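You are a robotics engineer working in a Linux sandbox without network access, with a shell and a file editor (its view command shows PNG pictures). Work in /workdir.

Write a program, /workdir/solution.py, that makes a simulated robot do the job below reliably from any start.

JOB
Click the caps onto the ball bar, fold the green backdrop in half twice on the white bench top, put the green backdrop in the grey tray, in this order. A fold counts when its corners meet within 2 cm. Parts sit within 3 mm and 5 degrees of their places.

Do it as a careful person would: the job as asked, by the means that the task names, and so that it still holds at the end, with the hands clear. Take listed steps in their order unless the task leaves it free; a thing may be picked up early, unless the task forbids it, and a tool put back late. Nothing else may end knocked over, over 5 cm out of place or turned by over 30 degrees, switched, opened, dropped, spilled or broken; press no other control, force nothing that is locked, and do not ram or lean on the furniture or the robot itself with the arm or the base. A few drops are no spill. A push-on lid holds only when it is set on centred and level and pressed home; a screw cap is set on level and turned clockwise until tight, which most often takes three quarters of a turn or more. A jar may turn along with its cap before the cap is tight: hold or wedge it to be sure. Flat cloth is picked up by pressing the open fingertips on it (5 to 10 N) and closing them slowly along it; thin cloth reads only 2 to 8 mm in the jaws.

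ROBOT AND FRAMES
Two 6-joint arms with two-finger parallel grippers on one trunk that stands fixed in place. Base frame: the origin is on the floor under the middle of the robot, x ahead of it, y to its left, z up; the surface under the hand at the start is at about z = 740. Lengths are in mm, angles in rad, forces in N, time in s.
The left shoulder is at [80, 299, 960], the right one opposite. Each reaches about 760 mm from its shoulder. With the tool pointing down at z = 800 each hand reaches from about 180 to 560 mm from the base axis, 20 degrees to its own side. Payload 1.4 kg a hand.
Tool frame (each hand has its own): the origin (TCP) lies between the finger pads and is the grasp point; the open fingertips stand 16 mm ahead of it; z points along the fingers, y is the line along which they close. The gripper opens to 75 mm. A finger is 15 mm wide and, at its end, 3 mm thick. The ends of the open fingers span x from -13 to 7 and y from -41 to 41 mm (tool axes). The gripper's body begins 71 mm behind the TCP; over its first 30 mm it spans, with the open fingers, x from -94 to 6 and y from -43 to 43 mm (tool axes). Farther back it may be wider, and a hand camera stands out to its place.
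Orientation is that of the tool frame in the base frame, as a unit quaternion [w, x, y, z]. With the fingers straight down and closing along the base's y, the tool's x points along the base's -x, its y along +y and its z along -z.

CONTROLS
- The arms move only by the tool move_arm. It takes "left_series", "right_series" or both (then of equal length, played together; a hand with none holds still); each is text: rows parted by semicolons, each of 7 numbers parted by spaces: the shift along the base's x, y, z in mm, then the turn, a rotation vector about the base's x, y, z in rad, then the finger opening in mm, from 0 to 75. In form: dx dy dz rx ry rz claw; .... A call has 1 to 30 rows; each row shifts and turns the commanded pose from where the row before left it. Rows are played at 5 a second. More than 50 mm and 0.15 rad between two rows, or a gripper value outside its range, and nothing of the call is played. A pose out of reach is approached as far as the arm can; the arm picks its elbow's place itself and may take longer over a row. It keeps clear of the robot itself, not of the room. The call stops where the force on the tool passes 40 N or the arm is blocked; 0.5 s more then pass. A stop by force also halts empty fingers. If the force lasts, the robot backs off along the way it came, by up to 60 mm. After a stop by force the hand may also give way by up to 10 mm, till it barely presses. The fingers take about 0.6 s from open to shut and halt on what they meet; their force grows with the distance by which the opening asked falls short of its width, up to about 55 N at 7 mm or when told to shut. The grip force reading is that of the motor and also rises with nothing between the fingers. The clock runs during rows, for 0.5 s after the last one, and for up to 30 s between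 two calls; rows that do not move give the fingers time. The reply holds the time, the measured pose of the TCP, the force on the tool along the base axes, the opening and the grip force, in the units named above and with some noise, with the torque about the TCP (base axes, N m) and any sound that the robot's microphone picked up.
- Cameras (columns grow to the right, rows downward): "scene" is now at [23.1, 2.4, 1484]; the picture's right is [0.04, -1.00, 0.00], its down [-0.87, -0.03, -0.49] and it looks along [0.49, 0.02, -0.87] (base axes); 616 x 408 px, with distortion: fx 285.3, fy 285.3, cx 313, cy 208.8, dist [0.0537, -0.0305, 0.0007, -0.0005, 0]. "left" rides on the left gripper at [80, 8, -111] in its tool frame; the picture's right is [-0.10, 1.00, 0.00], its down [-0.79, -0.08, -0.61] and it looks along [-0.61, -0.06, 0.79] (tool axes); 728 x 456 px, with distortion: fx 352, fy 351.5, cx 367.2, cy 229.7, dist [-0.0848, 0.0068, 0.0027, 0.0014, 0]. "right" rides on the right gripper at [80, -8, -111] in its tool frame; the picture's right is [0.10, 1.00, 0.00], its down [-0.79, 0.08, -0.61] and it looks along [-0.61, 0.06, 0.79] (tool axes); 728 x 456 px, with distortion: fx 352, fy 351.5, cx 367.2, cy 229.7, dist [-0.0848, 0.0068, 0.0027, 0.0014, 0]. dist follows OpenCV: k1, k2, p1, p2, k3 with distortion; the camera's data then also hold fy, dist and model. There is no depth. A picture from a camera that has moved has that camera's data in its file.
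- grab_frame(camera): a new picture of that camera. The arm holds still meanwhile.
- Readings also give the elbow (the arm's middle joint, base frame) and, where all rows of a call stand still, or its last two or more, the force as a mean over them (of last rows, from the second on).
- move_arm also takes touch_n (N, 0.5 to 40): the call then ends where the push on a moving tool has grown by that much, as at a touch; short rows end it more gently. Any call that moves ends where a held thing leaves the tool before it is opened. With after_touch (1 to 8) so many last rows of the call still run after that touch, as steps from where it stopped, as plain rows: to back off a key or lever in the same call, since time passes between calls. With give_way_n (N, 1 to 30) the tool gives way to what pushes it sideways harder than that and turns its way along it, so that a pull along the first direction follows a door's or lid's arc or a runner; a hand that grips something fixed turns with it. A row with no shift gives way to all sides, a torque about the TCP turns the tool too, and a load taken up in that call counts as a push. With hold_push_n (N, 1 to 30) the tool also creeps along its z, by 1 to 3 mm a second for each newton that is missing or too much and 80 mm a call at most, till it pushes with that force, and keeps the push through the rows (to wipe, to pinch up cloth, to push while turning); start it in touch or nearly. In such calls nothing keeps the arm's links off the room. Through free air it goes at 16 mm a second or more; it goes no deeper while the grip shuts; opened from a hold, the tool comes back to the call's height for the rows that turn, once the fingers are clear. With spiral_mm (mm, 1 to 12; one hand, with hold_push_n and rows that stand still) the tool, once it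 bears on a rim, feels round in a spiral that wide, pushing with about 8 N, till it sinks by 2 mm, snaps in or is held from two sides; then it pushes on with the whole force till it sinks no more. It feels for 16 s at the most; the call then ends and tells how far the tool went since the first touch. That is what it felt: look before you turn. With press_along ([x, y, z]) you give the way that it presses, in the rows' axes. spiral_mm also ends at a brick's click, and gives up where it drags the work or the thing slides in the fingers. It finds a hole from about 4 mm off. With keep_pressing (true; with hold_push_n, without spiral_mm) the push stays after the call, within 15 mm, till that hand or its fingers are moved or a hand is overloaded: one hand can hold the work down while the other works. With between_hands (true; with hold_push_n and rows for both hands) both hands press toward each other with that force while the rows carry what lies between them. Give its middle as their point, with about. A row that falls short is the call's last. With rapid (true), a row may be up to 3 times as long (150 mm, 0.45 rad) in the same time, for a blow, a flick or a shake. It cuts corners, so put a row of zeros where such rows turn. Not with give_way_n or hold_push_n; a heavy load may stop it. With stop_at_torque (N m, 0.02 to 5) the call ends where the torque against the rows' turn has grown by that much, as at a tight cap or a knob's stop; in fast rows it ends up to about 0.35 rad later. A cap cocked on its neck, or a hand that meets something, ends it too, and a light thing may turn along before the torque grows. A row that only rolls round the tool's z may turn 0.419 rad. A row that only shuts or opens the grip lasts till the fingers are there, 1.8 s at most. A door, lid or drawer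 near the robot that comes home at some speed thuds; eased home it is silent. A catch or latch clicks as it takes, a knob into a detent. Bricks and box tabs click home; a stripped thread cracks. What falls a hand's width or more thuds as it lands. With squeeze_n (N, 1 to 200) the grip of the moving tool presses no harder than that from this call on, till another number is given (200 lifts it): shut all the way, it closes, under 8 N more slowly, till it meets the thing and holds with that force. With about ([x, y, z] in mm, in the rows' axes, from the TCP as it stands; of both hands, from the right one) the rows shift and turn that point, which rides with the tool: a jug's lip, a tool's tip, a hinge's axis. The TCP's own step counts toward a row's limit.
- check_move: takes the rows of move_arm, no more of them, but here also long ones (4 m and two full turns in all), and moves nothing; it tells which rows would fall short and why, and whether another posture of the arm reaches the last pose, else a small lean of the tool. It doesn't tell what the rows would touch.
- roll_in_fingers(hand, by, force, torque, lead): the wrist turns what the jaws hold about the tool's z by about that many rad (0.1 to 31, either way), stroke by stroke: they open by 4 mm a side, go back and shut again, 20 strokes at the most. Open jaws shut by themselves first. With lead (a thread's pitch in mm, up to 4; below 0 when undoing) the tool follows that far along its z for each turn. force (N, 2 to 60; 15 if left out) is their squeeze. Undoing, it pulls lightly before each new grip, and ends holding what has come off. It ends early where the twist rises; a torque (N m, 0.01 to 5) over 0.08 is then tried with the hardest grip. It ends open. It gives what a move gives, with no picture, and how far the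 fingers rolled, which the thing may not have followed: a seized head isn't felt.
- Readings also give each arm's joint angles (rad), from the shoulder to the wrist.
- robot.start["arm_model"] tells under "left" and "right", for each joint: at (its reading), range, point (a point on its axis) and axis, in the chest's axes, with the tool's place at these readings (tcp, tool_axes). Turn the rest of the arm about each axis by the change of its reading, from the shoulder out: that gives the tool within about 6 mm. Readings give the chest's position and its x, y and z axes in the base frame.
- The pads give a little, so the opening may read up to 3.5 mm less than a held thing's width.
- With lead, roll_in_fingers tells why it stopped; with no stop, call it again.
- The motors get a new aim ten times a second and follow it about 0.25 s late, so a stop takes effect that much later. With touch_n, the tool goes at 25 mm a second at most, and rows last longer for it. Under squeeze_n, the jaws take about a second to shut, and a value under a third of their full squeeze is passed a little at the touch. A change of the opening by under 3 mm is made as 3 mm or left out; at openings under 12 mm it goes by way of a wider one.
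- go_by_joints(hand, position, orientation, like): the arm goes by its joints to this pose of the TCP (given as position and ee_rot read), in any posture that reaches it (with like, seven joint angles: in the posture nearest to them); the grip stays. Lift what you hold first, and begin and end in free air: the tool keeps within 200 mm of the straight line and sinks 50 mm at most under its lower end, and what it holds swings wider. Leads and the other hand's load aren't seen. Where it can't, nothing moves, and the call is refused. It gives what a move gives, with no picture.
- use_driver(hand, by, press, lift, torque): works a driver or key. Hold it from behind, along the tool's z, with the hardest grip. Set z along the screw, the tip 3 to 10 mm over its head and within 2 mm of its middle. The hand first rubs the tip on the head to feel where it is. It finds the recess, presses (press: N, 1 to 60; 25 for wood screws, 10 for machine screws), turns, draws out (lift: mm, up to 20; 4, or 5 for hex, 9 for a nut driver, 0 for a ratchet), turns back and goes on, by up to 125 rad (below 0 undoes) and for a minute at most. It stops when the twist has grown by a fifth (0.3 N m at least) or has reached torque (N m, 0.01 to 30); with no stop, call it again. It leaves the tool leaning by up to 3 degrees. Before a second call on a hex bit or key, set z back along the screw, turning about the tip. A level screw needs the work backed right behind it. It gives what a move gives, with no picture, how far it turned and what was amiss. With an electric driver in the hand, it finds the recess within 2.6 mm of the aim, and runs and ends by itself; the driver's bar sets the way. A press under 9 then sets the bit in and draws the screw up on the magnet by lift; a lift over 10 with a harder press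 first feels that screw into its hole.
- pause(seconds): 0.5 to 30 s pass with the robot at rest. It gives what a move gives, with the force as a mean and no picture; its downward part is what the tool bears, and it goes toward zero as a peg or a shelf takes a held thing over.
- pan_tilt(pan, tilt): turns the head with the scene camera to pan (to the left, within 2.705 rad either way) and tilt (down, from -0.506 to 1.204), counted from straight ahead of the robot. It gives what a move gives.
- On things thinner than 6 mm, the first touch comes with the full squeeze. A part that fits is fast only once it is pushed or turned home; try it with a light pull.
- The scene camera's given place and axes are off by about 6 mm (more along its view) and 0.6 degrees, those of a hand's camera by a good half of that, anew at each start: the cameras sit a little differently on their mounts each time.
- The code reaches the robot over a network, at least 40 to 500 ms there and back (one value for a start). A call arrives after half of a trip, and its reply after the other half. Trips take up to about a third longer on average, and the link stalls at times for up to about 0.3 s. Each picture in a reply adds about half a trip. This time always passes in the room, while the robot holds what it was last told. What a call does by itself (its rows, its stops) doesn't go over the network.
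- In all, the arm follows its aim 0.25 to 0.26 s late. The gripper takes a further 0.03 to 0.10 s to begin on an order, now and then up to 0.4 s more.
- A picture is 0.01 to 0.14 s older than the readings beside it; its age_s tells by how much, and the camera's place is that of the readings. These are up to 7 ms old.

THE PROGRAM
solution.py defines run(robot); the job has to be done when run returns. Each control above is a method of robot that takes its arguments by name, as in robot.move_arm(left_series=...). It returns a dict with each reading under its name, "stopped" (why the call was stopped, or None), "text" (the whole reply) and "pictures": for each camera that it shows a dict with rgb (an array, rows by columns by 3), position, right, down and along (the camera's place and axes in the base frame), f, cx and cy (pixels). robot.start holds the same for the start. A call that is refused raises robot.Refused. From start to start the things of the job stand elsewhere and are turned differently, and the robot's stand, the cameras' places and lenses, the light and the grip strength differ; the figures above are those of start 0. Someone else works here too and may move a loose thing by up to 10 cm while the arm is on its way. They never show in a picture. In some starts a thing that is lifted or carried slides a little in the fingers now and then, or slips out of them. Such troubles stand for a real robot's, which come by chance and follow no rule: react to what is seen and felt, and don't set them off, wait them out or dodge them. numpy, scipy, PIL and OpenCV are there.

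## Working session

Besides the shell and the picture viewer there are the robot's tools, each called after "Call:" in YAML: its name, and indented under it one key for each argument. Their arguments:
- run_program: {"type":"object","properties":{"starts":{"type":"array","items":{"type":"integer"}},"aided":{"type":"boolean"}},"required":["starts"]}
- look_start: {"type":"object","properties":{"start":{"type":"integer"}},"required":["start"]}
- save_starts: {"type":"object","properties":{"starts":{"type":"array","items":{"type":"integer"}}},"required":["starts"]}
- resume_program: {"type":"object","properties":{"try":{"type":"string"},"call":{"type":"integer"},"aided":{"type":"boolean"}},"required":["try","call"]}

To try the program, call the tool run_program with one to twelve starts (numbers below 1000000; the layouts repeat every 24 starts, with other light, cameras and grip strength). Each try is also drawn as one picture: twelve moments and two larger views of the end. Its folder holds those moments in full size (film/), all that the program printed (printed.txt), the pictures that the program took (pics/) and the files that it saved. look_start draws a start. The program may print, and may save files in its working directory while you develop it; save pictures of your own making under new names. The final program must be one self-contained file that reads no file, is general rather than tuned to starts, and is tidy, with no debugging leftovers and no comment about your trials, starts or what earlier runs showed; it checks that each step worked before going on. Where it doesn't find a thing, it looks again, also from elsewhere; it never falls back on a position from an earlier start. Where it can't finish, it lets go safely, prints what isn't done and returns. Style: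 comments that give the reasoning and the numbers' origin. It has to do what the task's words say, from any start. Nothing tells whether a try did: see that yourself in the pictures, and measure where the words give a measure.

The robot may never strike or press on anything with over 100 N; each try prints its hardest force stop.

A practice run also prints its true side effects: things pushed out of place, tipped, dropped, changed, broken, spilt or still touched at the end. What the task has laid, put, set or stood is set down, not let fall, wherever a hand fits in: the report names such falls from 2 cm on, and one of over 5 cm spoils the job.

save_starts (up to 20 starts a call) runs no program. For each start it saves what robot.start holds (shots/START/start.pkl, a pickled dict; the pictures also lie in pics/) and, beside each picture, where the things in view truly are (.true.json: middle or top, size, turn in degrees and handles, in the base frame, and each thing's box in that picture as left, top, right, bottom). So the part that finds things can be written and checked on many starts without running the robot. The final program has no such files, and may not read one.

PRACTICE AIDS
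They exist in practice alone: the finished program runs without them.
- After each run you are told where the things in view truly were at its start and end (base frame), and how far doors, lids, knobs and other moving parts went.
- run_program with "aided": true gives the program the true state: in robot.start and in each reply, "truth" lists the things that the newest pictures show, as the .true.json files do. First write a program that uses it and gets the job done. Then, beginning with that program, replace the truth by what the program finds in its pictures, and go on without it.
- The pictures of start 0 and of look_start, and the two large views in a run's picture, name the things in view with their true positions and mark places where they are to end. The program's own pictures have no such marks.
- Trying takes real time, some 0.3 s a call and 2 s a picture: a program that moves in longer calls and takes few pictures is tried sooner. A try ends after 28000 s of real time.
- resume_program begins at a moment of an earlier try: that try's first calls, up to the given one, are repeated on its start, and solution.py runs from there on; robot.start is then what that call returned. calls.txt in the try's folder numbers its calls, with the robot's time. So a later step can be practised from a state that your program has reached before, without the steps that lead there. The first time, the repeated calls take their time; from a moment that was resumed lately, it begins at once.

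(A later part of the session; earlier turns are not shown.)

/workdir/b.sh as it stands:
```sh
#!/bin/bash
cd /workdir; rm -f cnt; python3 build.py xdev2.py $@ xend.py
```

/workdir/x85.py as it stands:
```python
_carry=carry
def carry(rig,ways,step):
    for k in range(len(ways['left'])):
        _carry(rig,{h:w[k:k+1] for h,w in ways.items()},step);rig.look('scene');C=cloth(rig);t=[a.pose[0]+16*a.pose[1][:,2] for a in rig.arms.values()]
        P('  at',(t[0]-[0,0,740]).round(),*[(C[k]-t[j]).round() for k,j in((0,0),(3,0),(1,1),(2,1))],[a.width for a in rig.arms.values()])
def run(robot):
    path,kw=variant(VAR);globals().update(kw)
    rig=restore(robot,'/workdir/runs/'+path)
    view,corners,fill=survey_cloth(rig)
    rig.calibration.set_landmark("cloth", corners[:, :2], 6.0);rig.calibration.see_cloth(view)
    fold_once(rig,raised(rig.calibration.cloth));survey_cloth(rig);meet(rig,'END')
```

```bash
cd /workdir && cat xdev2.py xend.py build.py src/f_main.py
```

```text
#DEV helpers appended to experiments
import pickle,sys,time
np.set_printoptions(precision=1,suppress=True,linewidth=190)
_f=None
def P(*a):
    global _f
    if _f is None:_f=open('log.txt','w')
    print(*a,file=_f,flush=True)
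def T(rig,name): return [t for t in (getattr(rig,'truth',None) or []) if t['name']==name]
def dump(rig,name='state.pkl',**more):
    pickle.dump((rig.calibration.__dict__,{h:{k:v for k,v in a.__dict__.items() if k!='calibration'} for h,a in rig.arms.items()},more),open(name,'wb'));pickle.dump({k:v for k,v in rig.room.__dict__.items() if k!='calibration'},open(name+'.room','wb'))
def restore(robot,path):
    rig=Rig(robot);d=pickle.load(open(path,'rb'));rig.calibration.__dict__.update(d[0])
    for h in SIDE:rig.arms[h].__dict__.update(d[1][h])
    rig.room.__dict__.update(pickle.load(open(path+'.room','rb')))
    rig.note(robot.start);rig.more=d[2];return rig
def cloth(rig):
    c=T(rig,'green backdrop');return np.array(c[0]['own_corners']) if c else None
def st(rig,tag,hands=SIDE):
    P(tag,'t',rig.reply['time'],*[f"{h[0]} e{(rig.arms[h].pose[0]-rig.arms[h].target[0]).round()} w{rig.arms[h].width}" for h in hands])
def off(rig,corners):
    C=cloth(rig)
    if C is None:return ''
    d=corners[:,None,:2]-C[:,:2];k=np.linalg.norm(d,axis=2).argmin(1);return [d[i,k[i]].round().astype(int).tolist() if np.linalg.norm(d[i,k[i]])<40 else '' for i in range(4)]
def meet(rig,tag):
    C=cloth(rig)
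    if C is None:return
    D=np.linalg.norm(C[:,None]-C,axis=-1);top=T(rig,'green backdrop')[0]['top_z']
    if D.max()<120:P(tag,C[0].astype(int).tolist(),[(C[k]-C[0]).astype(int).tolist() for k in(1,2,3)],'MAX',int(D.max()),'top',top)
    elif D[0,3]<120:P(tag,C[:2,:2].astype(int).tolist(),(C[3]-C[0]).astype(int).tolist(),(C[2]-C[1]).astype(int).tolist(),'top',top)
    else:P(tag,C[:,:2].astype(int).tolist(),'top',top)
def seecloth(rig,view):
    k=rig.calibration.see_cloth(view);rig.seen=getattr(rig,'seen',[])+[(view.camera[0],k,round(float(getattr(view,'cloth_fit',(0,0))[1])))];return k
def capst(rig,tag):pass
_note=Rig.note
KNOWN=('stops so far','time','left_','right_','chest','head pan','truth')
def note(self,reply):
    _note(self,reply);self.truth=reply.get('truth') or getattr(self,'truth',None)
    extra=[l[:160] for l in reply['text'].splitlines() if not l.startswith(KNOWN) and 'joints allow' not in l]
    if extra and extra!=['taken']:P('  REPLY',reply['time'],extra)
    return reply
Rig.note=note
_look=Rig.look
def look(self,camera):
    v=_look(self,camera);self.truth=v.truth or getattr(self,'truth',None);self.views=[];return v
Rig.look=look
def variant(L):
    import os
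    n=int(open('/workdir/cnt').read()) if os.path.exists('/workdir/cnt') else 0
    open('/workdir/cnt','w').write(str(n+1));P('VARIANT',n,L[n%len(L)]);return L[n%len(L)]
def watch(rig,h,target,yaw,lean,side,dist,off=20):
    axes=tool_axes(yaw*DEG,lean*DEG,side*DEG);m=rig.calibration.mount[h][0];ray=np.array([-np.sin(off*DEG),-0.05*SIDE[h],np.cos(off*DEG)])
    rig.travel(h,(np.asarray(target,float)-axes@(m+dist*ray),axes),75)
def restore2(robot,path):
    rig=Rig(robot);d=pickle.load(open(path,'rb'));rig.calibration.__dict__.update(d[0])
    rig.room.__dict__.update(pickle.load(open(path+'.room','rb')))
    rig.note(robot.start)
    for h,a in rig.arms.items():a.adrift=True;a.opening=min(75,round(a.width));rig.anchor(h)
    return rig
def pinch_log(rig,corners,tips):
    vs=[rig.look(h) for h in SIDE];C=cloth(rig)
    if C is None:return
    u=level(frame_of(corners)[2]);o=[]
    for (a,b),t,v in zip(((0,3),(1,2)),tips,vs):
        f,seen=fit_outline(v,corners+np.outer([1,1,-1,-1],14*u),14)
        o.append((round(((C[a]+C[b])/2-t)@u,1),round(((C[a]+C[b])/2-(corners[a]+corners[b])/2)@u,1),round(((f[a]+f[b])/2-t)@u,1),sorted(seen)))
    P('  asym',o)
_run=run
def run(robot):
    import traceback
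    try:_run(robot)
    except Exception as e:P('EXC',repr(e)[:200],[f'{f.name}:{f.line[:70]}' for f in traceback.extract_tb(e.__traceback__)[1:3]])
import glob,sys,re
final='final' in sys.argv
s=''.join(open(f).read() for f in sorted(glob.glob('/workdir/src/[a-y]_*.py')))
if final:
    s=re.sub(r'(?ms)^[ ]*#DEV\{\n.*?#DEV\}\n','',s)
    s=''.join(l for l in s.splitlines(True) if '#DEV' not in l)
    open('/workdir/solution.py','w').write(s)
else:
    open('/workdir/lib.py','w').write(s)
    ex=[a for a in sys.argv[1:] if a.endswith('.py')]
    if ex or 'dev' in sys.argv: open('/workdir/solution.py','w').write(s+''.join('\n\n'+open(e).read() for e in ex))


# --------------------------------------------------------------------------------------
# The job
# --------------------------------------------------------------------------------------

STEPS = {"caps": "click the caps onto the ball bar", "fold": "fold the backdrop twice", "stow": "put the backdrop in the tray"}


def run(robot):
    rig, done = Rig(robot), set()
    try:
        get_bearings(rig)
        click_caps(rig)
        done.add("caps")
        fold_and_stow(rig, done)
    except (Failure, Stopped, robot.Refused) as trouble:
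        P("FAILED", repr(trouble))  #DEV
        print(f"Gave up: {trouble}. Not done:", "; ".join(text for step, text in STEPS.items() if step not in done))
        try:
            let_go(rig)
            rig.go_home(*SIDE)
        except (Stopped, robot.Refused):
            print("A hand could not be taken back to its resting place.")
```

```bash
cd /workdir && cat > xv.py <<'E'
VAR=[('197_start18/state1.pkl',{}),('197_start9/state1.pkl',{})]
E
./b.sh x85.py xv.py; cat rs.sh; cat sum.py; cat src/c_motion.py
```

```text
#!/bin/bash
# rs.sh N regex: compact logs of the newest N runs
for d in $(ls -d runs/* | sort -V | tail -$1); do echo "== ${d#runs/}"; W=${W:-150} ./cl.sh ${d#runs/} "${2:-.}"; done
import sys,glob,re,ast
# sum.py RUN [-v]: one line per start: fold 1, hook width, bench, tray, troubles
for d in sorted(glob.glob(f'runs/{sys.argv[1]}_*'),key=lambda d:int(d.split('start')[1])):
    L=open(d+'/log.txt').read().splitlines();o=[];prev=None
    for i,l in enumerate(L):
        l=l.strip()
        if l.startswith('hooked'):
            o.append('F1'+''.join(re.findall(r'\] (\[[^\[\]]*\]) (\[[^\[\]]*\])',L[[j for j in range(i) if L[j].strip().startswith('true')][-1]])[0]).replace(' ','')+' '+re.search(r'L\d+',l)[0]+re.search(r' w[\d.]+',l)[0])
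        if l.startswith('slung'):o.append(re.search(r'w[\d.]+',l)[0])
        if l.startswith('true0') and 'MAX' in l:o.append(re.search(r'\[(\[.*\])\] MAX',l)[1].replace(' ','').replace('],[',' ')+'='+re.search(r'MAX (\d+)',l)[1]+'/'+str(int(float(l.split()[-1]))-740))
        if l.startswith('asym'):o.append(re.sub(r'np.float64|[() ]','',l))
        if re.match('STOPPED|EXC|FAILED|TIGHT|REPLY',l):o.append(l[:70])
    q=[]
    for x in o:
        if q and q[-1][0]==x:q[-1][1]+=1
        else:q.append([x,1])
    print(d.split('start')[1]+':',' | '.join(x+(f' x{n}' if n>1 else '') for x,n in q)[:600])


# --------------------------------------------------------------------------------------
# Motion
# --------------------------------------------------------------------------------------

STIFFNESS = np.array([80, 80, 80, 10, 10, 10]) * 1000.0  # N mm/rad, from pressing on the bench
ROW_SHIFT, ROW_TURN = 48.0, 0.145  # just inside move_arm's limits for a row
OPEN = 75.0
TURN_WEIGHT = 70.0  # mm of miss that a turn of 1 rad counts as
HEAD_TURNS = [(0.15, 1.03), (0.5, 0.95), (-0.2, 0.95)]  # (pan, tilt); the first shows all of the job
# Raised high and pointing ahead, an arm hides nothing on the bench from the scene camera.
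HOME = {hand: (np.array([400.0, 290 * s, 1150]), tool_axes(lean=50 * DEG)) for hand, s in SIDE.items()}


class Stopped(Exception):
    """A move was cut short by force, or fell short of its pose."""


def as_text(rows):
    return "; ".join(" ".join(f"{v:.5f}" for v in row) for row in rows)


def unstretched(q):
    """These motor angles, with the elbow bent by 0.2 rad at least: from a straight arm, the
    robot may bend it the wrong way and get stuck. That costs under 3 mm of reach."""
    lack = np.maximum(0.2 + np.arctan2(FOREARM[2], FOREARM[0]) - q[..., 2:3], 0)
    return q + lack * [0, -0.5, 1, -0.5, 0, 0]


class Arm:
    """One arm's readings, and what it was last told."""

    def __init__(self, hand, calibration, reply):
        self.hand, self.calibration = hand, calibration
        self.read(reply)
        self.goal = self.q  # the motor angles wanted
        self.lead = np.zeros(6)  # the command's lead over them
        self.told = forward(hand, self.q)  # move_arm's rows count from this pose
        self.adrift = False  # True while `told` is only a guess
        self.opening = OPEN

    def read(self, reply):
        self.q = np.delete(np.array(reply[self.hand + "_joint angles"], float), 2)
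        self.width = float(reply[self.hand + "_grip_width"])
        self.force = np.array(reply[self.hand + "_wrist_force"], float)

    @property
    def band(self):
        """How far short of its command each joint stops, as measured in slow sweeps.

        Every command leads the wanted angle by that much. At the shoulder and the elbow,
        the friction grows with the lever of the hand's weight.
        """
        points, _, (tip, _) = arm_chain(self.hand, self.goal)
        shoulder, elbow = np.linalg.norm(((points[4] + tip) / 2 - points[1:3])[:, :2], axis=1)
        return np.array([0.4, 0.25 + 0.0032 * shoulder, 0.35 + 0.0022 * elbow, 1.2, 1.05, 0.72]) * DEG

    @property
    def pull(self):
        """For each joint, from -1 to 1, which way its motor pulls."""
        return np.clip((self.goal + self.lead - self.q) / (0.5 * self.band), -1, 1)

    @property
    def pose(self):
        """Where the tool truly is."""
        return self.calibration.tool_pose(self.hand, self.q, self.pull)

    @property
    def target(self):
        """Where the tool is meant to be."""
        return self.calibration.tool_pose(self.hand, self.goal, np.clip(self.lead / self.band, -1, 1))

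    def angles(self, pose):
        return unstretched(self.calibration.motor_angles(self.hand, pose)[0])

    def give(self, force):
        """How far the commands must lead the joints for the tool to push with this force."""
        points, axes, (tip, _) = arm_chain(self.hand, self.goal)
        return np.cross(axes, tip - points) @ force / STIFFNESS

    def rows_to(self, command, opening):
        """The rows that take the commanded pose to these joint angles."""
        pose = forward(self.hand, command)
        shift, spin = pose[0] - self.told[0], turn_between(self.told[1], pose[1])
        self.told, self.opening = pose, opening
        return np.r_[shift, spin, opening]

    def step_to(self, q, opening, extra=0.0):
        """The row for one step of a path; `extra` is added to the command, to push."""
        band = self.band
        self.lead = np.clip(self.lead + 8 * (q - self.goal), -band, band)
        self.goal = q
        return self.rows_to(q + self.lead + extra, opening)


class Rig:
    """Moves the arms in true coordinates and takes calibrated pictures."""

    def __init__(self, robot):
        self.robot = robot
        self.calibration = Calibration()
        self.room = Room(self.calibration)
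        self.arms = {hand: Arm(hand, self.calibration, robot.start) for hand in SIDE}
        self.reply = robot.start
        self.clicks = 0
        self.head = None

    def note(self, reply):
        self.reply = reply
        self.clicks += "snap" in reply["text"] or "click" in reply["text"]
        for arm in self.arms.values():
            arm.read(reply)
        return reply

    def play(self, rows, **options):
        """Plays {hand: rows} together, splitting rows that are too long for move_arm."""
        count = max(len(series) for series in rows.values())
        table = np.array([list(series) + [np.r_[np.zeros(6), series[-1][6]]] * (count - len(series))
                          for series in rows.values()])
        size = np.maximum(np.linalg.norm(table[..., :3], axis=2) / ROW_SHIFT,
                          np.linalg.norm(table[..., 3:6], axis=2) / ROW_TURN)
        parts = np.maximum(np.ceil(size.max(0)), 1).astype(int)
        table[..., :6] /= parts[:, None]
        table = np.repeat(table, parts, axis=1)
        for first in range(0, table.shape[1], 30):
            series = {hand + "_series": as_text(part[first:first + 30]) for hand, part in zip(rows, table)}
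            self.note(self.robot.move_arm(**series, **options))
            if self.reply["stopped"] or "out of reach" in self.reply["text"]:
                # The robot has changed the commanded pose to about where the arm got to.
                for arm in (self.arms[hand] for hand in rows):
                    arm.lead = arm.lead * ("now the measured one" not in self.reply["text"])
                    arm.goal, arm.told, arm.adrift = arm.q, forward(arm.hand, arm.q + arm.lead), True
                raise Stopped(self.reply["stopped"] or "a pose was out of reach")

    def anchor(self, hand):
        """Makes the commanded pose known again; go_by_joints is the one absolute command."""
        arm = self.arms[hand]
        if arm.adrift:
            q = unstretched(arm.q)
            position, axes = forward(hand, q)
            try:
                reply = self.robot.go_by_joints(
                    hand=hand, position=position.tolist(), like=np.insert(q, 2, 0).tolist(),
                    orientation=np.roll(Rotation.from_matrix(axes).as_quat(), 1).tolist())
            except self.robot.Refused:
                return
            arm.goal, arm.lead, arm.told, arm.adrift = q, np.zeros(6), (position, axes), bool(reply["stopped"])
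            self.note(reply)

    def follow(self, paths, opening=None, **options):
        """Follows {hand: motor angles for each row}."""
        self.play({hand: [self.arms[hand].step_to(q, self.arms[hand].opening if opening is None else opening)
                          for q in path] for hand, path in paths.items()}, **options)

    def lines(self, ways, step=20.0, opening=None, **options):
        """Takes the hands, in step, along straight lines through {hand: poses}, `step` mm to a row."""
        paths = {hand: [] for hand in ways}
        for legs in zip(*(zip([self.arms[hand].target, *poses], poses) for hand, poses in ways.items())):
            size = max(max(np.linalg.norm(b[0] - a[0]), 300 * np.linalg.norm(turn_between(a[1], b[1]))) for a, b in legs)
            count = int(size / step) + 1
            for hand, (a, b) in zip(ways, legs):
                paths[hand] += [self.arms[hand].angles(blend(a, b, (k + 1) / count)) for k in range(count)]
        self.follow({hand: path + path[-1:] for hand, path in paths.items()}, opening, **options)

    def line(self, hand, *poses, **options):
        self.lines({hand: poses}, **options)

    def joint_path(self, start, end):
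        count = int(np.max(np.abs(end - start) / [0.07, 0.08, 0.08, 0.1, 0.12, 0.12])) + 1
        return list(np.linspace(start, end, count + 1)[1:])

    def swing(self, goals, opening=None):
        """Moves in joint space to {hand: motor angles}."""
        for hand in goals:
            self.anchor(hand)
        self.follow({hand: self.joint_path(self.arms[hand].goal, q) + [q] for hand, q in goals.items()}, opening)

    def path_clearance(self, hand, path, opening, held=None, **spared):
        """For each step of a path, the clearance from the room and the other arm; `held` is a cap's centre in tool axes."""
        poses = [self.calibration.tool_pose(hand, q, 0.0) for q in path]
        poses = np.array([p for p, _ in poses]), np.array([r for _, r in poses])
        other = self.arms["left" if hand == "right" else "right"]
        gap = np.minimum(self.room.clearance(hand, poses, opening, **spared),
                         gap_between(body_balls(hand, poses, opening), body_balls(other.hand, other.pose, other.width)) - 30)
        if held is not None:
            centres = poses[0] + poses[1] @ held
            gap = np.minimum(gap, np.minimum(self.room.distance(centres, **spared), centres[:, 2] - BENCH_Z) - 32)
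        return gap

    def allows(self, hand, path):
        """Whether the robot's own planner would follow the path all the way."""
        here, rows = self.arms[hand].told, []
        for k in np.unique(np.linspace(0, len(path) - 1, 30).astype(int)):
            pose = forward(hand, path[k])
            rows.append(np.r_[pose[0] - here[0], turn_between(here[1], pose[1]), self.arms[hand].opening])
            here = pose
        try:
            text = self.robot.check_move(**{hand + "_series": as_text(rows)})["text"]
            if "fall short" in text: P("  CHECK", [l[:110] for l in text.splitlines() if "short" in l]) if not getattr(self, "told", 0) else 0; self.told = "fall short" in text  #DEV
            return "fall short" not in text
        except self.robot.Refused:
            return True  # too long to be checked in one go

    def paths_to(self, hand, pose):
        """Ways to a pose in joint space: direct ones first, then higher ones, then roundabout ones."""
        arm = self.arms[hand]
        start, end, inward = arm.target, arm.angles(pose), np.array([0.2, 0, 0, 0, 0, 0])
        for detour in ("none", "inward", "home"):
            for rise, fall in ((0, 0), (0, 40), (40, 0), (40, 40), (90, 90), (150, 150)):
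                a, b = (np.clip(arm.angles(shifted(p, h * UP)), JOINT_LOW + 0.03, JOINT_HIGH - 0.03)
                        for p, h in ((start, rise), (pose, fall)))
                between = {"none": [], "inward": [a + inward, b + inward], "home": [arm.angles(HOME[hand])]}[detour]
                knots = [arm.goal, a, *between, b, end]
                yield [q for c, d in zip(knots, knots[1:]) if np.abs(d - c).max() > 0.02 for q in self.joint_path(c, d)] + [end]

    def travel(self, hand, pose, opening=None, held=None):
        """Takes the first way to a pose that keeps 20 mm clear, or as clear as its ends are; else the clearest."""
        self.anchor(hand)
        arm = self.arms[hand]
        width = max(arm.width, opening or 0)
        ends = self.path_clearance(hand, [arm.goal, arm.angles(pose)], width, held).min() - 2
        tight = []
        for path in self.paths_to(hand, pose):
            gap = self.path_clearance(hand, path, width, held).min()
            if gap < min(20, ends):
                tight.append((gap, path))
            elif self.allows(hand, path):
                return self.follow({hand: path}, opening)
        P("  TIGHT", ends, [round(g) for g, _ in tight], arm.goal, arm.angles(pose))  #DEV
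        for gap, path in sorted(tight, key=lambda way: -way[0]):
            if gap > 2 and self.allows(hand, path):
                return self.follow({hand: path}, opening)
        raise Stopped("there is no clear way")

    def back_off(self, hand):
        """Lifts a hand clear of whatever stopped it, as far as there is room."""
        arm = self.arms[hand]
        for _ in range(2):
            try:
                self.anchor(hand)
                pose = shifted(arm.target, 30 * UP)
                before, after = (self.room.ease(hand, (p[0][None], p[1][None]), arm.width)[0] for p in (arm.target, pose))
                if before < 20 and after > min(before, 2):
                    self.line(hand, pose)
            except Stopped:
                continue

    def go_home(self, *hands):
        for hand in hands:
            if np.linalg.norm(self.arms[hand].target[0] - HOME[hand][0]) > 40:
                self.travel(hand, HOME[hand])

    def settle(self, hand, pose=None, within=1.2, tries=14):
        """Trims the joints' commands until the tool is at the pose. Gives the miss in mm.

        A joint that is set moving stops again some 0.2 degrees off by chance, so each try
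        moves only the set of joints that promises to leave the smallest miss.
        """
        arm = self.arms[hand]
        pose = arm.target if pose is None else pose
        urge = np.zeros(6)  # extra lead for joints that did not budge
        for attempt in range(tries + 1):
            now = arm.pose
            miss = np.r_[pose[0] - now[0], TURN_WEIGHT * turn_between(now[1], pose[1])]
            if np.linalg.norm(miss) < within + 0.2 * attempt or attempt == tries:
                return np.linalg.norm(miss)
            points, axes, (tip, _) = arm_chain(hand, arm.q)
            effect = np.c_[np.cross(axes, tip - points), TURN_WEIGHT * axes].T
            choices = [(chosen, np.linalg.lstsq(effect * chosen, miss, rcond=None)[0]) for chosen in grid(*[(0, 1)] * 6)[1:]]
            chosen, step = min(choices, key=lambda c: np.sum((miss - effect @ c[1]) ** 2) + np.sum((0.15 * DEG * effect * c[0]) ** 2))
            before, held, way = arm.q, arm.goal + arm.lead - arm.q, np.sign(step)
            lead = way * np.maximum(held * way, 0.8 * arm.band) + urge * (held * way > 0) * way
            # The joints left alone get some slack, or they might jump on later.
            slack = np.clip(held, -0.6 * arm.band, 0.6 * arm.band)
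            arm.goal, arm.lead = arm.q + step, np.clip(np.where(chosen, lead, slack), -2 * arm.band, 2 * arm.band)
            self.play({hand: [arm.rows_to(arm.goal + arm.lead, arm.opening), np.r_[np.zeros(6), arm.opening]]})
            urge = 0.1 * arm.band * (chosen * (np.abs(arm.q - before) < 0.04 * DEG))
            self.misses = getattr(self, "misses", []) + [np.linalg.norm(miss)]  #DEV

    def grip(self, openings, rows=3, **options):
        for hand, opening in openings.items():
            self.arms[hand].opening = opening
        self.play({hand: [np.r_[np.zeros(6), opening]] * rows for hand, opening in openings.items()}, **options)

    def turn_head(self, pan, tilt):
        if self.head != (pan, tilt):
            self.head = pan, tilt
            self.note(self.robot.pan_tilt(pan=pan, tilt=tilt))

    def as_view(self, camera, picture):
        view = View(camera, picture)
        if camera in SIDE:
            arm = self.arms[camera]
            offset, facing = nominal_mount(camera)
            axes = view.read_pose[1] @ facing.T  # the camera's data have more digits than the readings
            view.q, view.pull = inverse(camera, view.read_pose[0] - axes @ offset, axes)[0], arm.pull
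            view.hidden = view.cover(gripper_parts(arm.width), self.calibration.mount[camera], 4)
        view.pose = self.calibration.camera_pose(view)
        return view

    def look(self, camera):
        reply = self.robot.grab_frame(camera=camera)
        self.clicks += "snap" in reply["text"] or "click" in reply["text"]
        view = self.as_view(camera, reply["pictures"][camera])
        view.truth = reply.get("truth")  #DEV
        self.views = getattr(self, "views", []) + [(view, set(self.room.capped))]  #DEV
        return view


def let_go(rig):
    """Sets down whatever the hands hold, where they are, and lifts them clear."""
    for hand in SIDE:
        rig.anchor(hand)
    full = {hand: arm for hand, arm in rig.arms.items() if arm.opening == 0 and arm.width > 0.8}
    if full:
        try:
            rig.lines({hand: [shifted(arm.target, min(BENCH_Z + 30 - arm.target[0][2], 0) * UP)] for hand, arm in full.items()},
                      10, touch_n=15)
        except Stopped:
            pass  # it has touched down
        try:
            rig.grip({hand: min(arm.width + 25, OPEN) for hand, arm in full.items()})
        except Stopped:
            pass
    for hand in SIDE:
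        rig.back_off(hand)


# --------------------------------------------------------------------------------------
# Looking round
# --------------------------------------------------------------------------------------

def viewpoints(rig, hand, target, ranges):
    """Comfortable poses from which a hand's camera sees a point past its fingers, and the camera's places."""
    turns = grid(np.arange(-120, 121, 20), np.arange(-30, 61, 15), (-30, 0, 30)) * DEG
    axes = np.array([tool_axes(*row) for row in turns])[:, None]
    sights = np.array([reach * unit([-0.36, across, 1]) for reach in ranges for across in (-0.35, 0, 0.35)])
    eyes = (target - (axes @ sights[..., None])[..., 0]).reshape(-1, 3)
    axes = np.repeat(axes, len(sights), 1).reshape(-1, 3, 3)
    positions = eyes - axes @ rig.calibration.mount[hand][0]
    good = (rig.room.ease(hand, (positions, axes), OPEN) > 14) & (positions[:, 2] > BENCH_Z + 100)
    return (positions[good], axes[good]), eyes[good]


def track_bar(rig, view, unsure=()):
    """Learns from the bar in a view. If it is not where it was, finds it anew. True if it was seen."""
    calibration, capped = rig.calibration, rig.room.capped
    if calibration.see_bar(view, capped, unsure):
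        return True
    found = find_bar(view)
    if found is None:
        return False
    state, cov = calibration.x.copy(), calibration.cov.copy()
    calibration.set_landmark("bar", found, [12, 12, 3 * DEG])
    if calibration.see_bar(view, capped, unsure):
        return True
    calibration.x, calibration.cov = state, cov
    return False


def calibrate(rig, hand, target, learn, count, ranges, turns=np.inf):
    """Pictures a landmark from postures as unlike each other as can be; `learn` takes each view.
    True if at least half as many views as asked for were of use."""
    (positions, axes), _ = viewpoints(rig, hand, target, ranges)
    angles = rig.arms[hand].angles((positions, axes))
    novelty = np.where(np.abs(angles - JOINT_MIDDLE).max(1) < turns, 9 - np.linalg.norm(angles - JOINT_MIDDLE, axis=1), 0)
    used = 0
    for _ in range(2 * count):
        if used == count or not novelty.any():
            break
        k = novelty.argmax()
        novelty = np.minimum(novelty, np.linalg.norm(angles - angles[k], axis=1))
        try:
            rig.travel(hand, (positions[k], axes[k]), OPEN)
        except Stopped:
            rig.anchor(hand)
            continue
        used += bool(learn(rig.look(hand)))
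    return used >= count / 2


def get_bearings(rig):
    """Fits the hand cameras' mounts, finds the bar and calibrates the left arm on it."""
    calibration = rig.calibration
    for hand in SIDE:
        calibration.mount[hand] = fit_mount(View(hand, rig.robot.start["pictures"][hand]))[0]
    rig.swing({hand: rig.arms[hand].angles(HOME[hand]) for hand in SIDE})  # straight up, into free air
    for pan, tilt in HEAD_TURNS:
        rig.turn_head(pan, tilt)
        view = rig.look("scene")
        found = find_bar(view)
        if found is not None:
            calibration.set_landmark("bar", found, [15, 15, 3 * DEG])
            if calibration.see_bar(view):
                break
    else:
        raise Failure("the ball bar was not found")
    rig.room.frame = calibration.bar.copy()
    if not calibrate(rig, "left", raised(calibration.bar, BAR_TOP), lambda view: track_bar(rig, view), 7, (290, 360), 1.3):
        raise Failure("the left arm could not be calibrated")
    rig.room.frame = calibration.bar.copy()
```

Call:
resume_program:
  try: "197_start18"
  call: 257
  aided: true

```text
start 18: the program ran to its end; ended at 491 s after 44 calls; force stops 0; side effects: none; picture: runs/198_start18/film.png
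truly, at the start (base frame, mm): sphere cap middle [361.0, 476.0, 759.0], turned -163.0 degrees; sphere cap middle [566.0, 517.0, 759.0], turned -25.0 degrees; sphere cap middle [460.0, 465.0, 759.0], turned -28.0 degrees; sphere cap middle [412.0, 550.0, 759.0], turned -141.0 degrees; green backdrop middle [544.0, 105.0, 741.0], its own corners [[374.0, 279.0, 741.0], [409.0, -99.0, 741.0], [715.0, -69.0, 741.0], [677.0, 307.0, 742.0]], 99% lying open; white bench top top [598.0, -195.0, 740.0], turned -90.0 degrees; tray top [554.0, -236.0, 744.0], turned -95.0 degrees; ball bar middle [483.0, 390.0, 771.0], turned -90.0 degrees
truly, at the end (base frame, mm): sphere cap middle [588.0, 390.0, 783.0], turned -104.0 degrees; sphere cap middle [378.0, 390.0, 783.0], turned 48.0 degrees; sphere cap middle [448.0, 390.0, 783.0], turned -97.0 degrees; sphere cap middle [518.0, 390.0, 783.0], turned -91.0 degrees; green backdrop middle [422.0, 29.0, 746.0], its own corners [[474.0, 227.0, 741.0], [449.0, -106.0, 759.0], [508.0, -147.0, 745.0], [474.0, 224.0, 743.0]], 49% lying open; white bench top top [598.0, -195.0, 740.0], turned -90.0 degrees; tray top [554.0, -236.0, 744.0], turned -95.0 degrees; hexagon post middle [451.0, -446.0, 776.0], turned -90.0 degrees; ball bar middle [483.0, 390.0, 771.0], turned -90.0 degrees; hexagon post middle [509.0, -446.0, 776.0], turned -90.0 degrees; hexagon post middle [451.0, -504.0, 776.0], turned -90.0 degrees; grey tray middle [554.0, -236.0, 752.0], turned -95.0 degrees; hexagon post middle [567.0, -446.0, 776.0], turned -90.0 degrees; hexagon post middle [509.0, -504.0, 776.0], turned -90.0 degrees
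```

```bash
cd /workdir && cat runs/198_start18/log.txt | cut -c1-200; ls runs/198_start18/pics | head -40
```

```text
VARIANT 0 ('197_start18/state1.pkl', {})
  tray scene [ 555.  -233.    -5.2] (np.int64(87), np.int64(89), 89)
  pinch plan [477.5 109.7   3.2] [477.5 109.7   3.2] [10.   9.   7.9] [-0.3  9.   7.9]
  hover [1, 2] [(1, np.float64(0.29881804163179143)), (2, np.float64(0.6030471635753576))] [True, True] [[-2, -1], [-2, 2], [-3, 2], [-4, 4]]
  press left [-1.8 -0.3 -0.5] [ 0.2  0.3 -0.2] 15.6
  press right [-4.7 -1.   0.5] [-0.5  0.6  0.3] 16.6
  pinched t 464.4 l e[-3. -1. -1.] w2.9 r e[-3. -0. -1.] w2.4
  asym [(np.float64(4.5), np.float64(1.9), np.float64(-0.1), [0, 2, 3]), (np.float64(3.1), np.float64(0.1), np.float64(-1.2), [0, 1, 2])]
  at [464. 291.  30.] [-129.    7.  -29.] [140.  17. -28.] [-134.  -26.  -28.] [137. -12. -28.] [2.7, 2.2]
  strip plan [342.   20.7   8. ] [ 9.  10.   7.9 -5.7] 300
  at [485. 217. 155.] [   3.   20. -142.] [  16.   18. -138.] [ -58.   17. -118.] [ -30.   13. -119.] [2.7, 2.4]
  at [516. 222. 177.] [  -5.   21. -141.] [   5.   18. -136.] [  -8.  -15. -143.] [  -1.  -15. -141.] [2.7, 2.4]
  hang t 472.6 l e[2. 2. 2.] w2.7 r e[-5.  1. -8.] w2.4
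  at [503. 224. 152.] [  12.   18. -144.] [  25.   13. -139.] [  -8.   -6. -117.] [   1.   -9. -119.] [2.7, 2.4]
  at [429. 210. 107.] [  74.   28. -106.] [  81.   25. -106.] [ 32.  14. -81.] [ 87.   5. -86.] [2.7, 2.4]
  at [357. 201.  29.] [127.  33. -28.] [133.  30. -26.] [64. 35. -2.] [128.  10. -23.] [2.7, 2.4]
  at [332. 198.  10.] [142.  29.  -9.] [142.  26.  -7.] [70. 44. 11.] [128.   3.  -2.] [2.7, 2.4]
  tray scene [ 554.2 -232.3   -5.3] (np.int64(72), np.int64(73), 89)
END [[474, 227], [449, -106]] [0, -3, 2] [59, -41, -14] top 771.0
295_scene.json
295_scene.png
297_scene.json
297_scene.png
302_left.json
302_left.png
303_right.json
303_right.png
310_left.json
310_left.png
311_right.json
311_right.png
317_left.json
317_left.png
318_right.json
318_right.png
320_scene.json
320_scene.png
322_scene.json
322_scene.png
324_scene.json
324_scene.png
327_scene.json
327_scene.png
329_scene.json
329_scene.png
331_scene.json
331_scene.png
333_scene.json
333_scene.png
340_scene.json
340_scene.png
```

```bash
cd /workdir && P=runs/198_start18/pics; cat cr.py; python3 cr.py 150 30 470 300 2 3 $P/320_scene.png $P/322_scene.png $P/324_scene.png $P/327_scene.png $P/329_scene.png $P/340_scene.png
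```

```text
import sys,cv2,numpy as np
x0,y0,x1,y1,s,cols=[float(a) for a in sys.argv[1:7]];ims=[]
for f in sys.argv[7:]:
    im=cv2.imread(f)[int(y0):int(y1),int(x0):int(x1)];im=cv2.resize(im,None,fx=s,fy=s,interpolation=cv2.INTER_CUBIC)
    im=(255*(im/255.)**.7).astype(np.uint8);cv2.putText(im,f.split('/')[-1][:-4],(2,12),0,.45,(0,0,255),1);ims.append(im)
cols=int(cols)
while len(ims)%cols:ims.append(ims[0]*0)
cv2.imwrite('/workdir/v/a.png',np.vstack([np.hstack(ims[i:i+cols]) for i in range(0,len(ims),cols)]))
```

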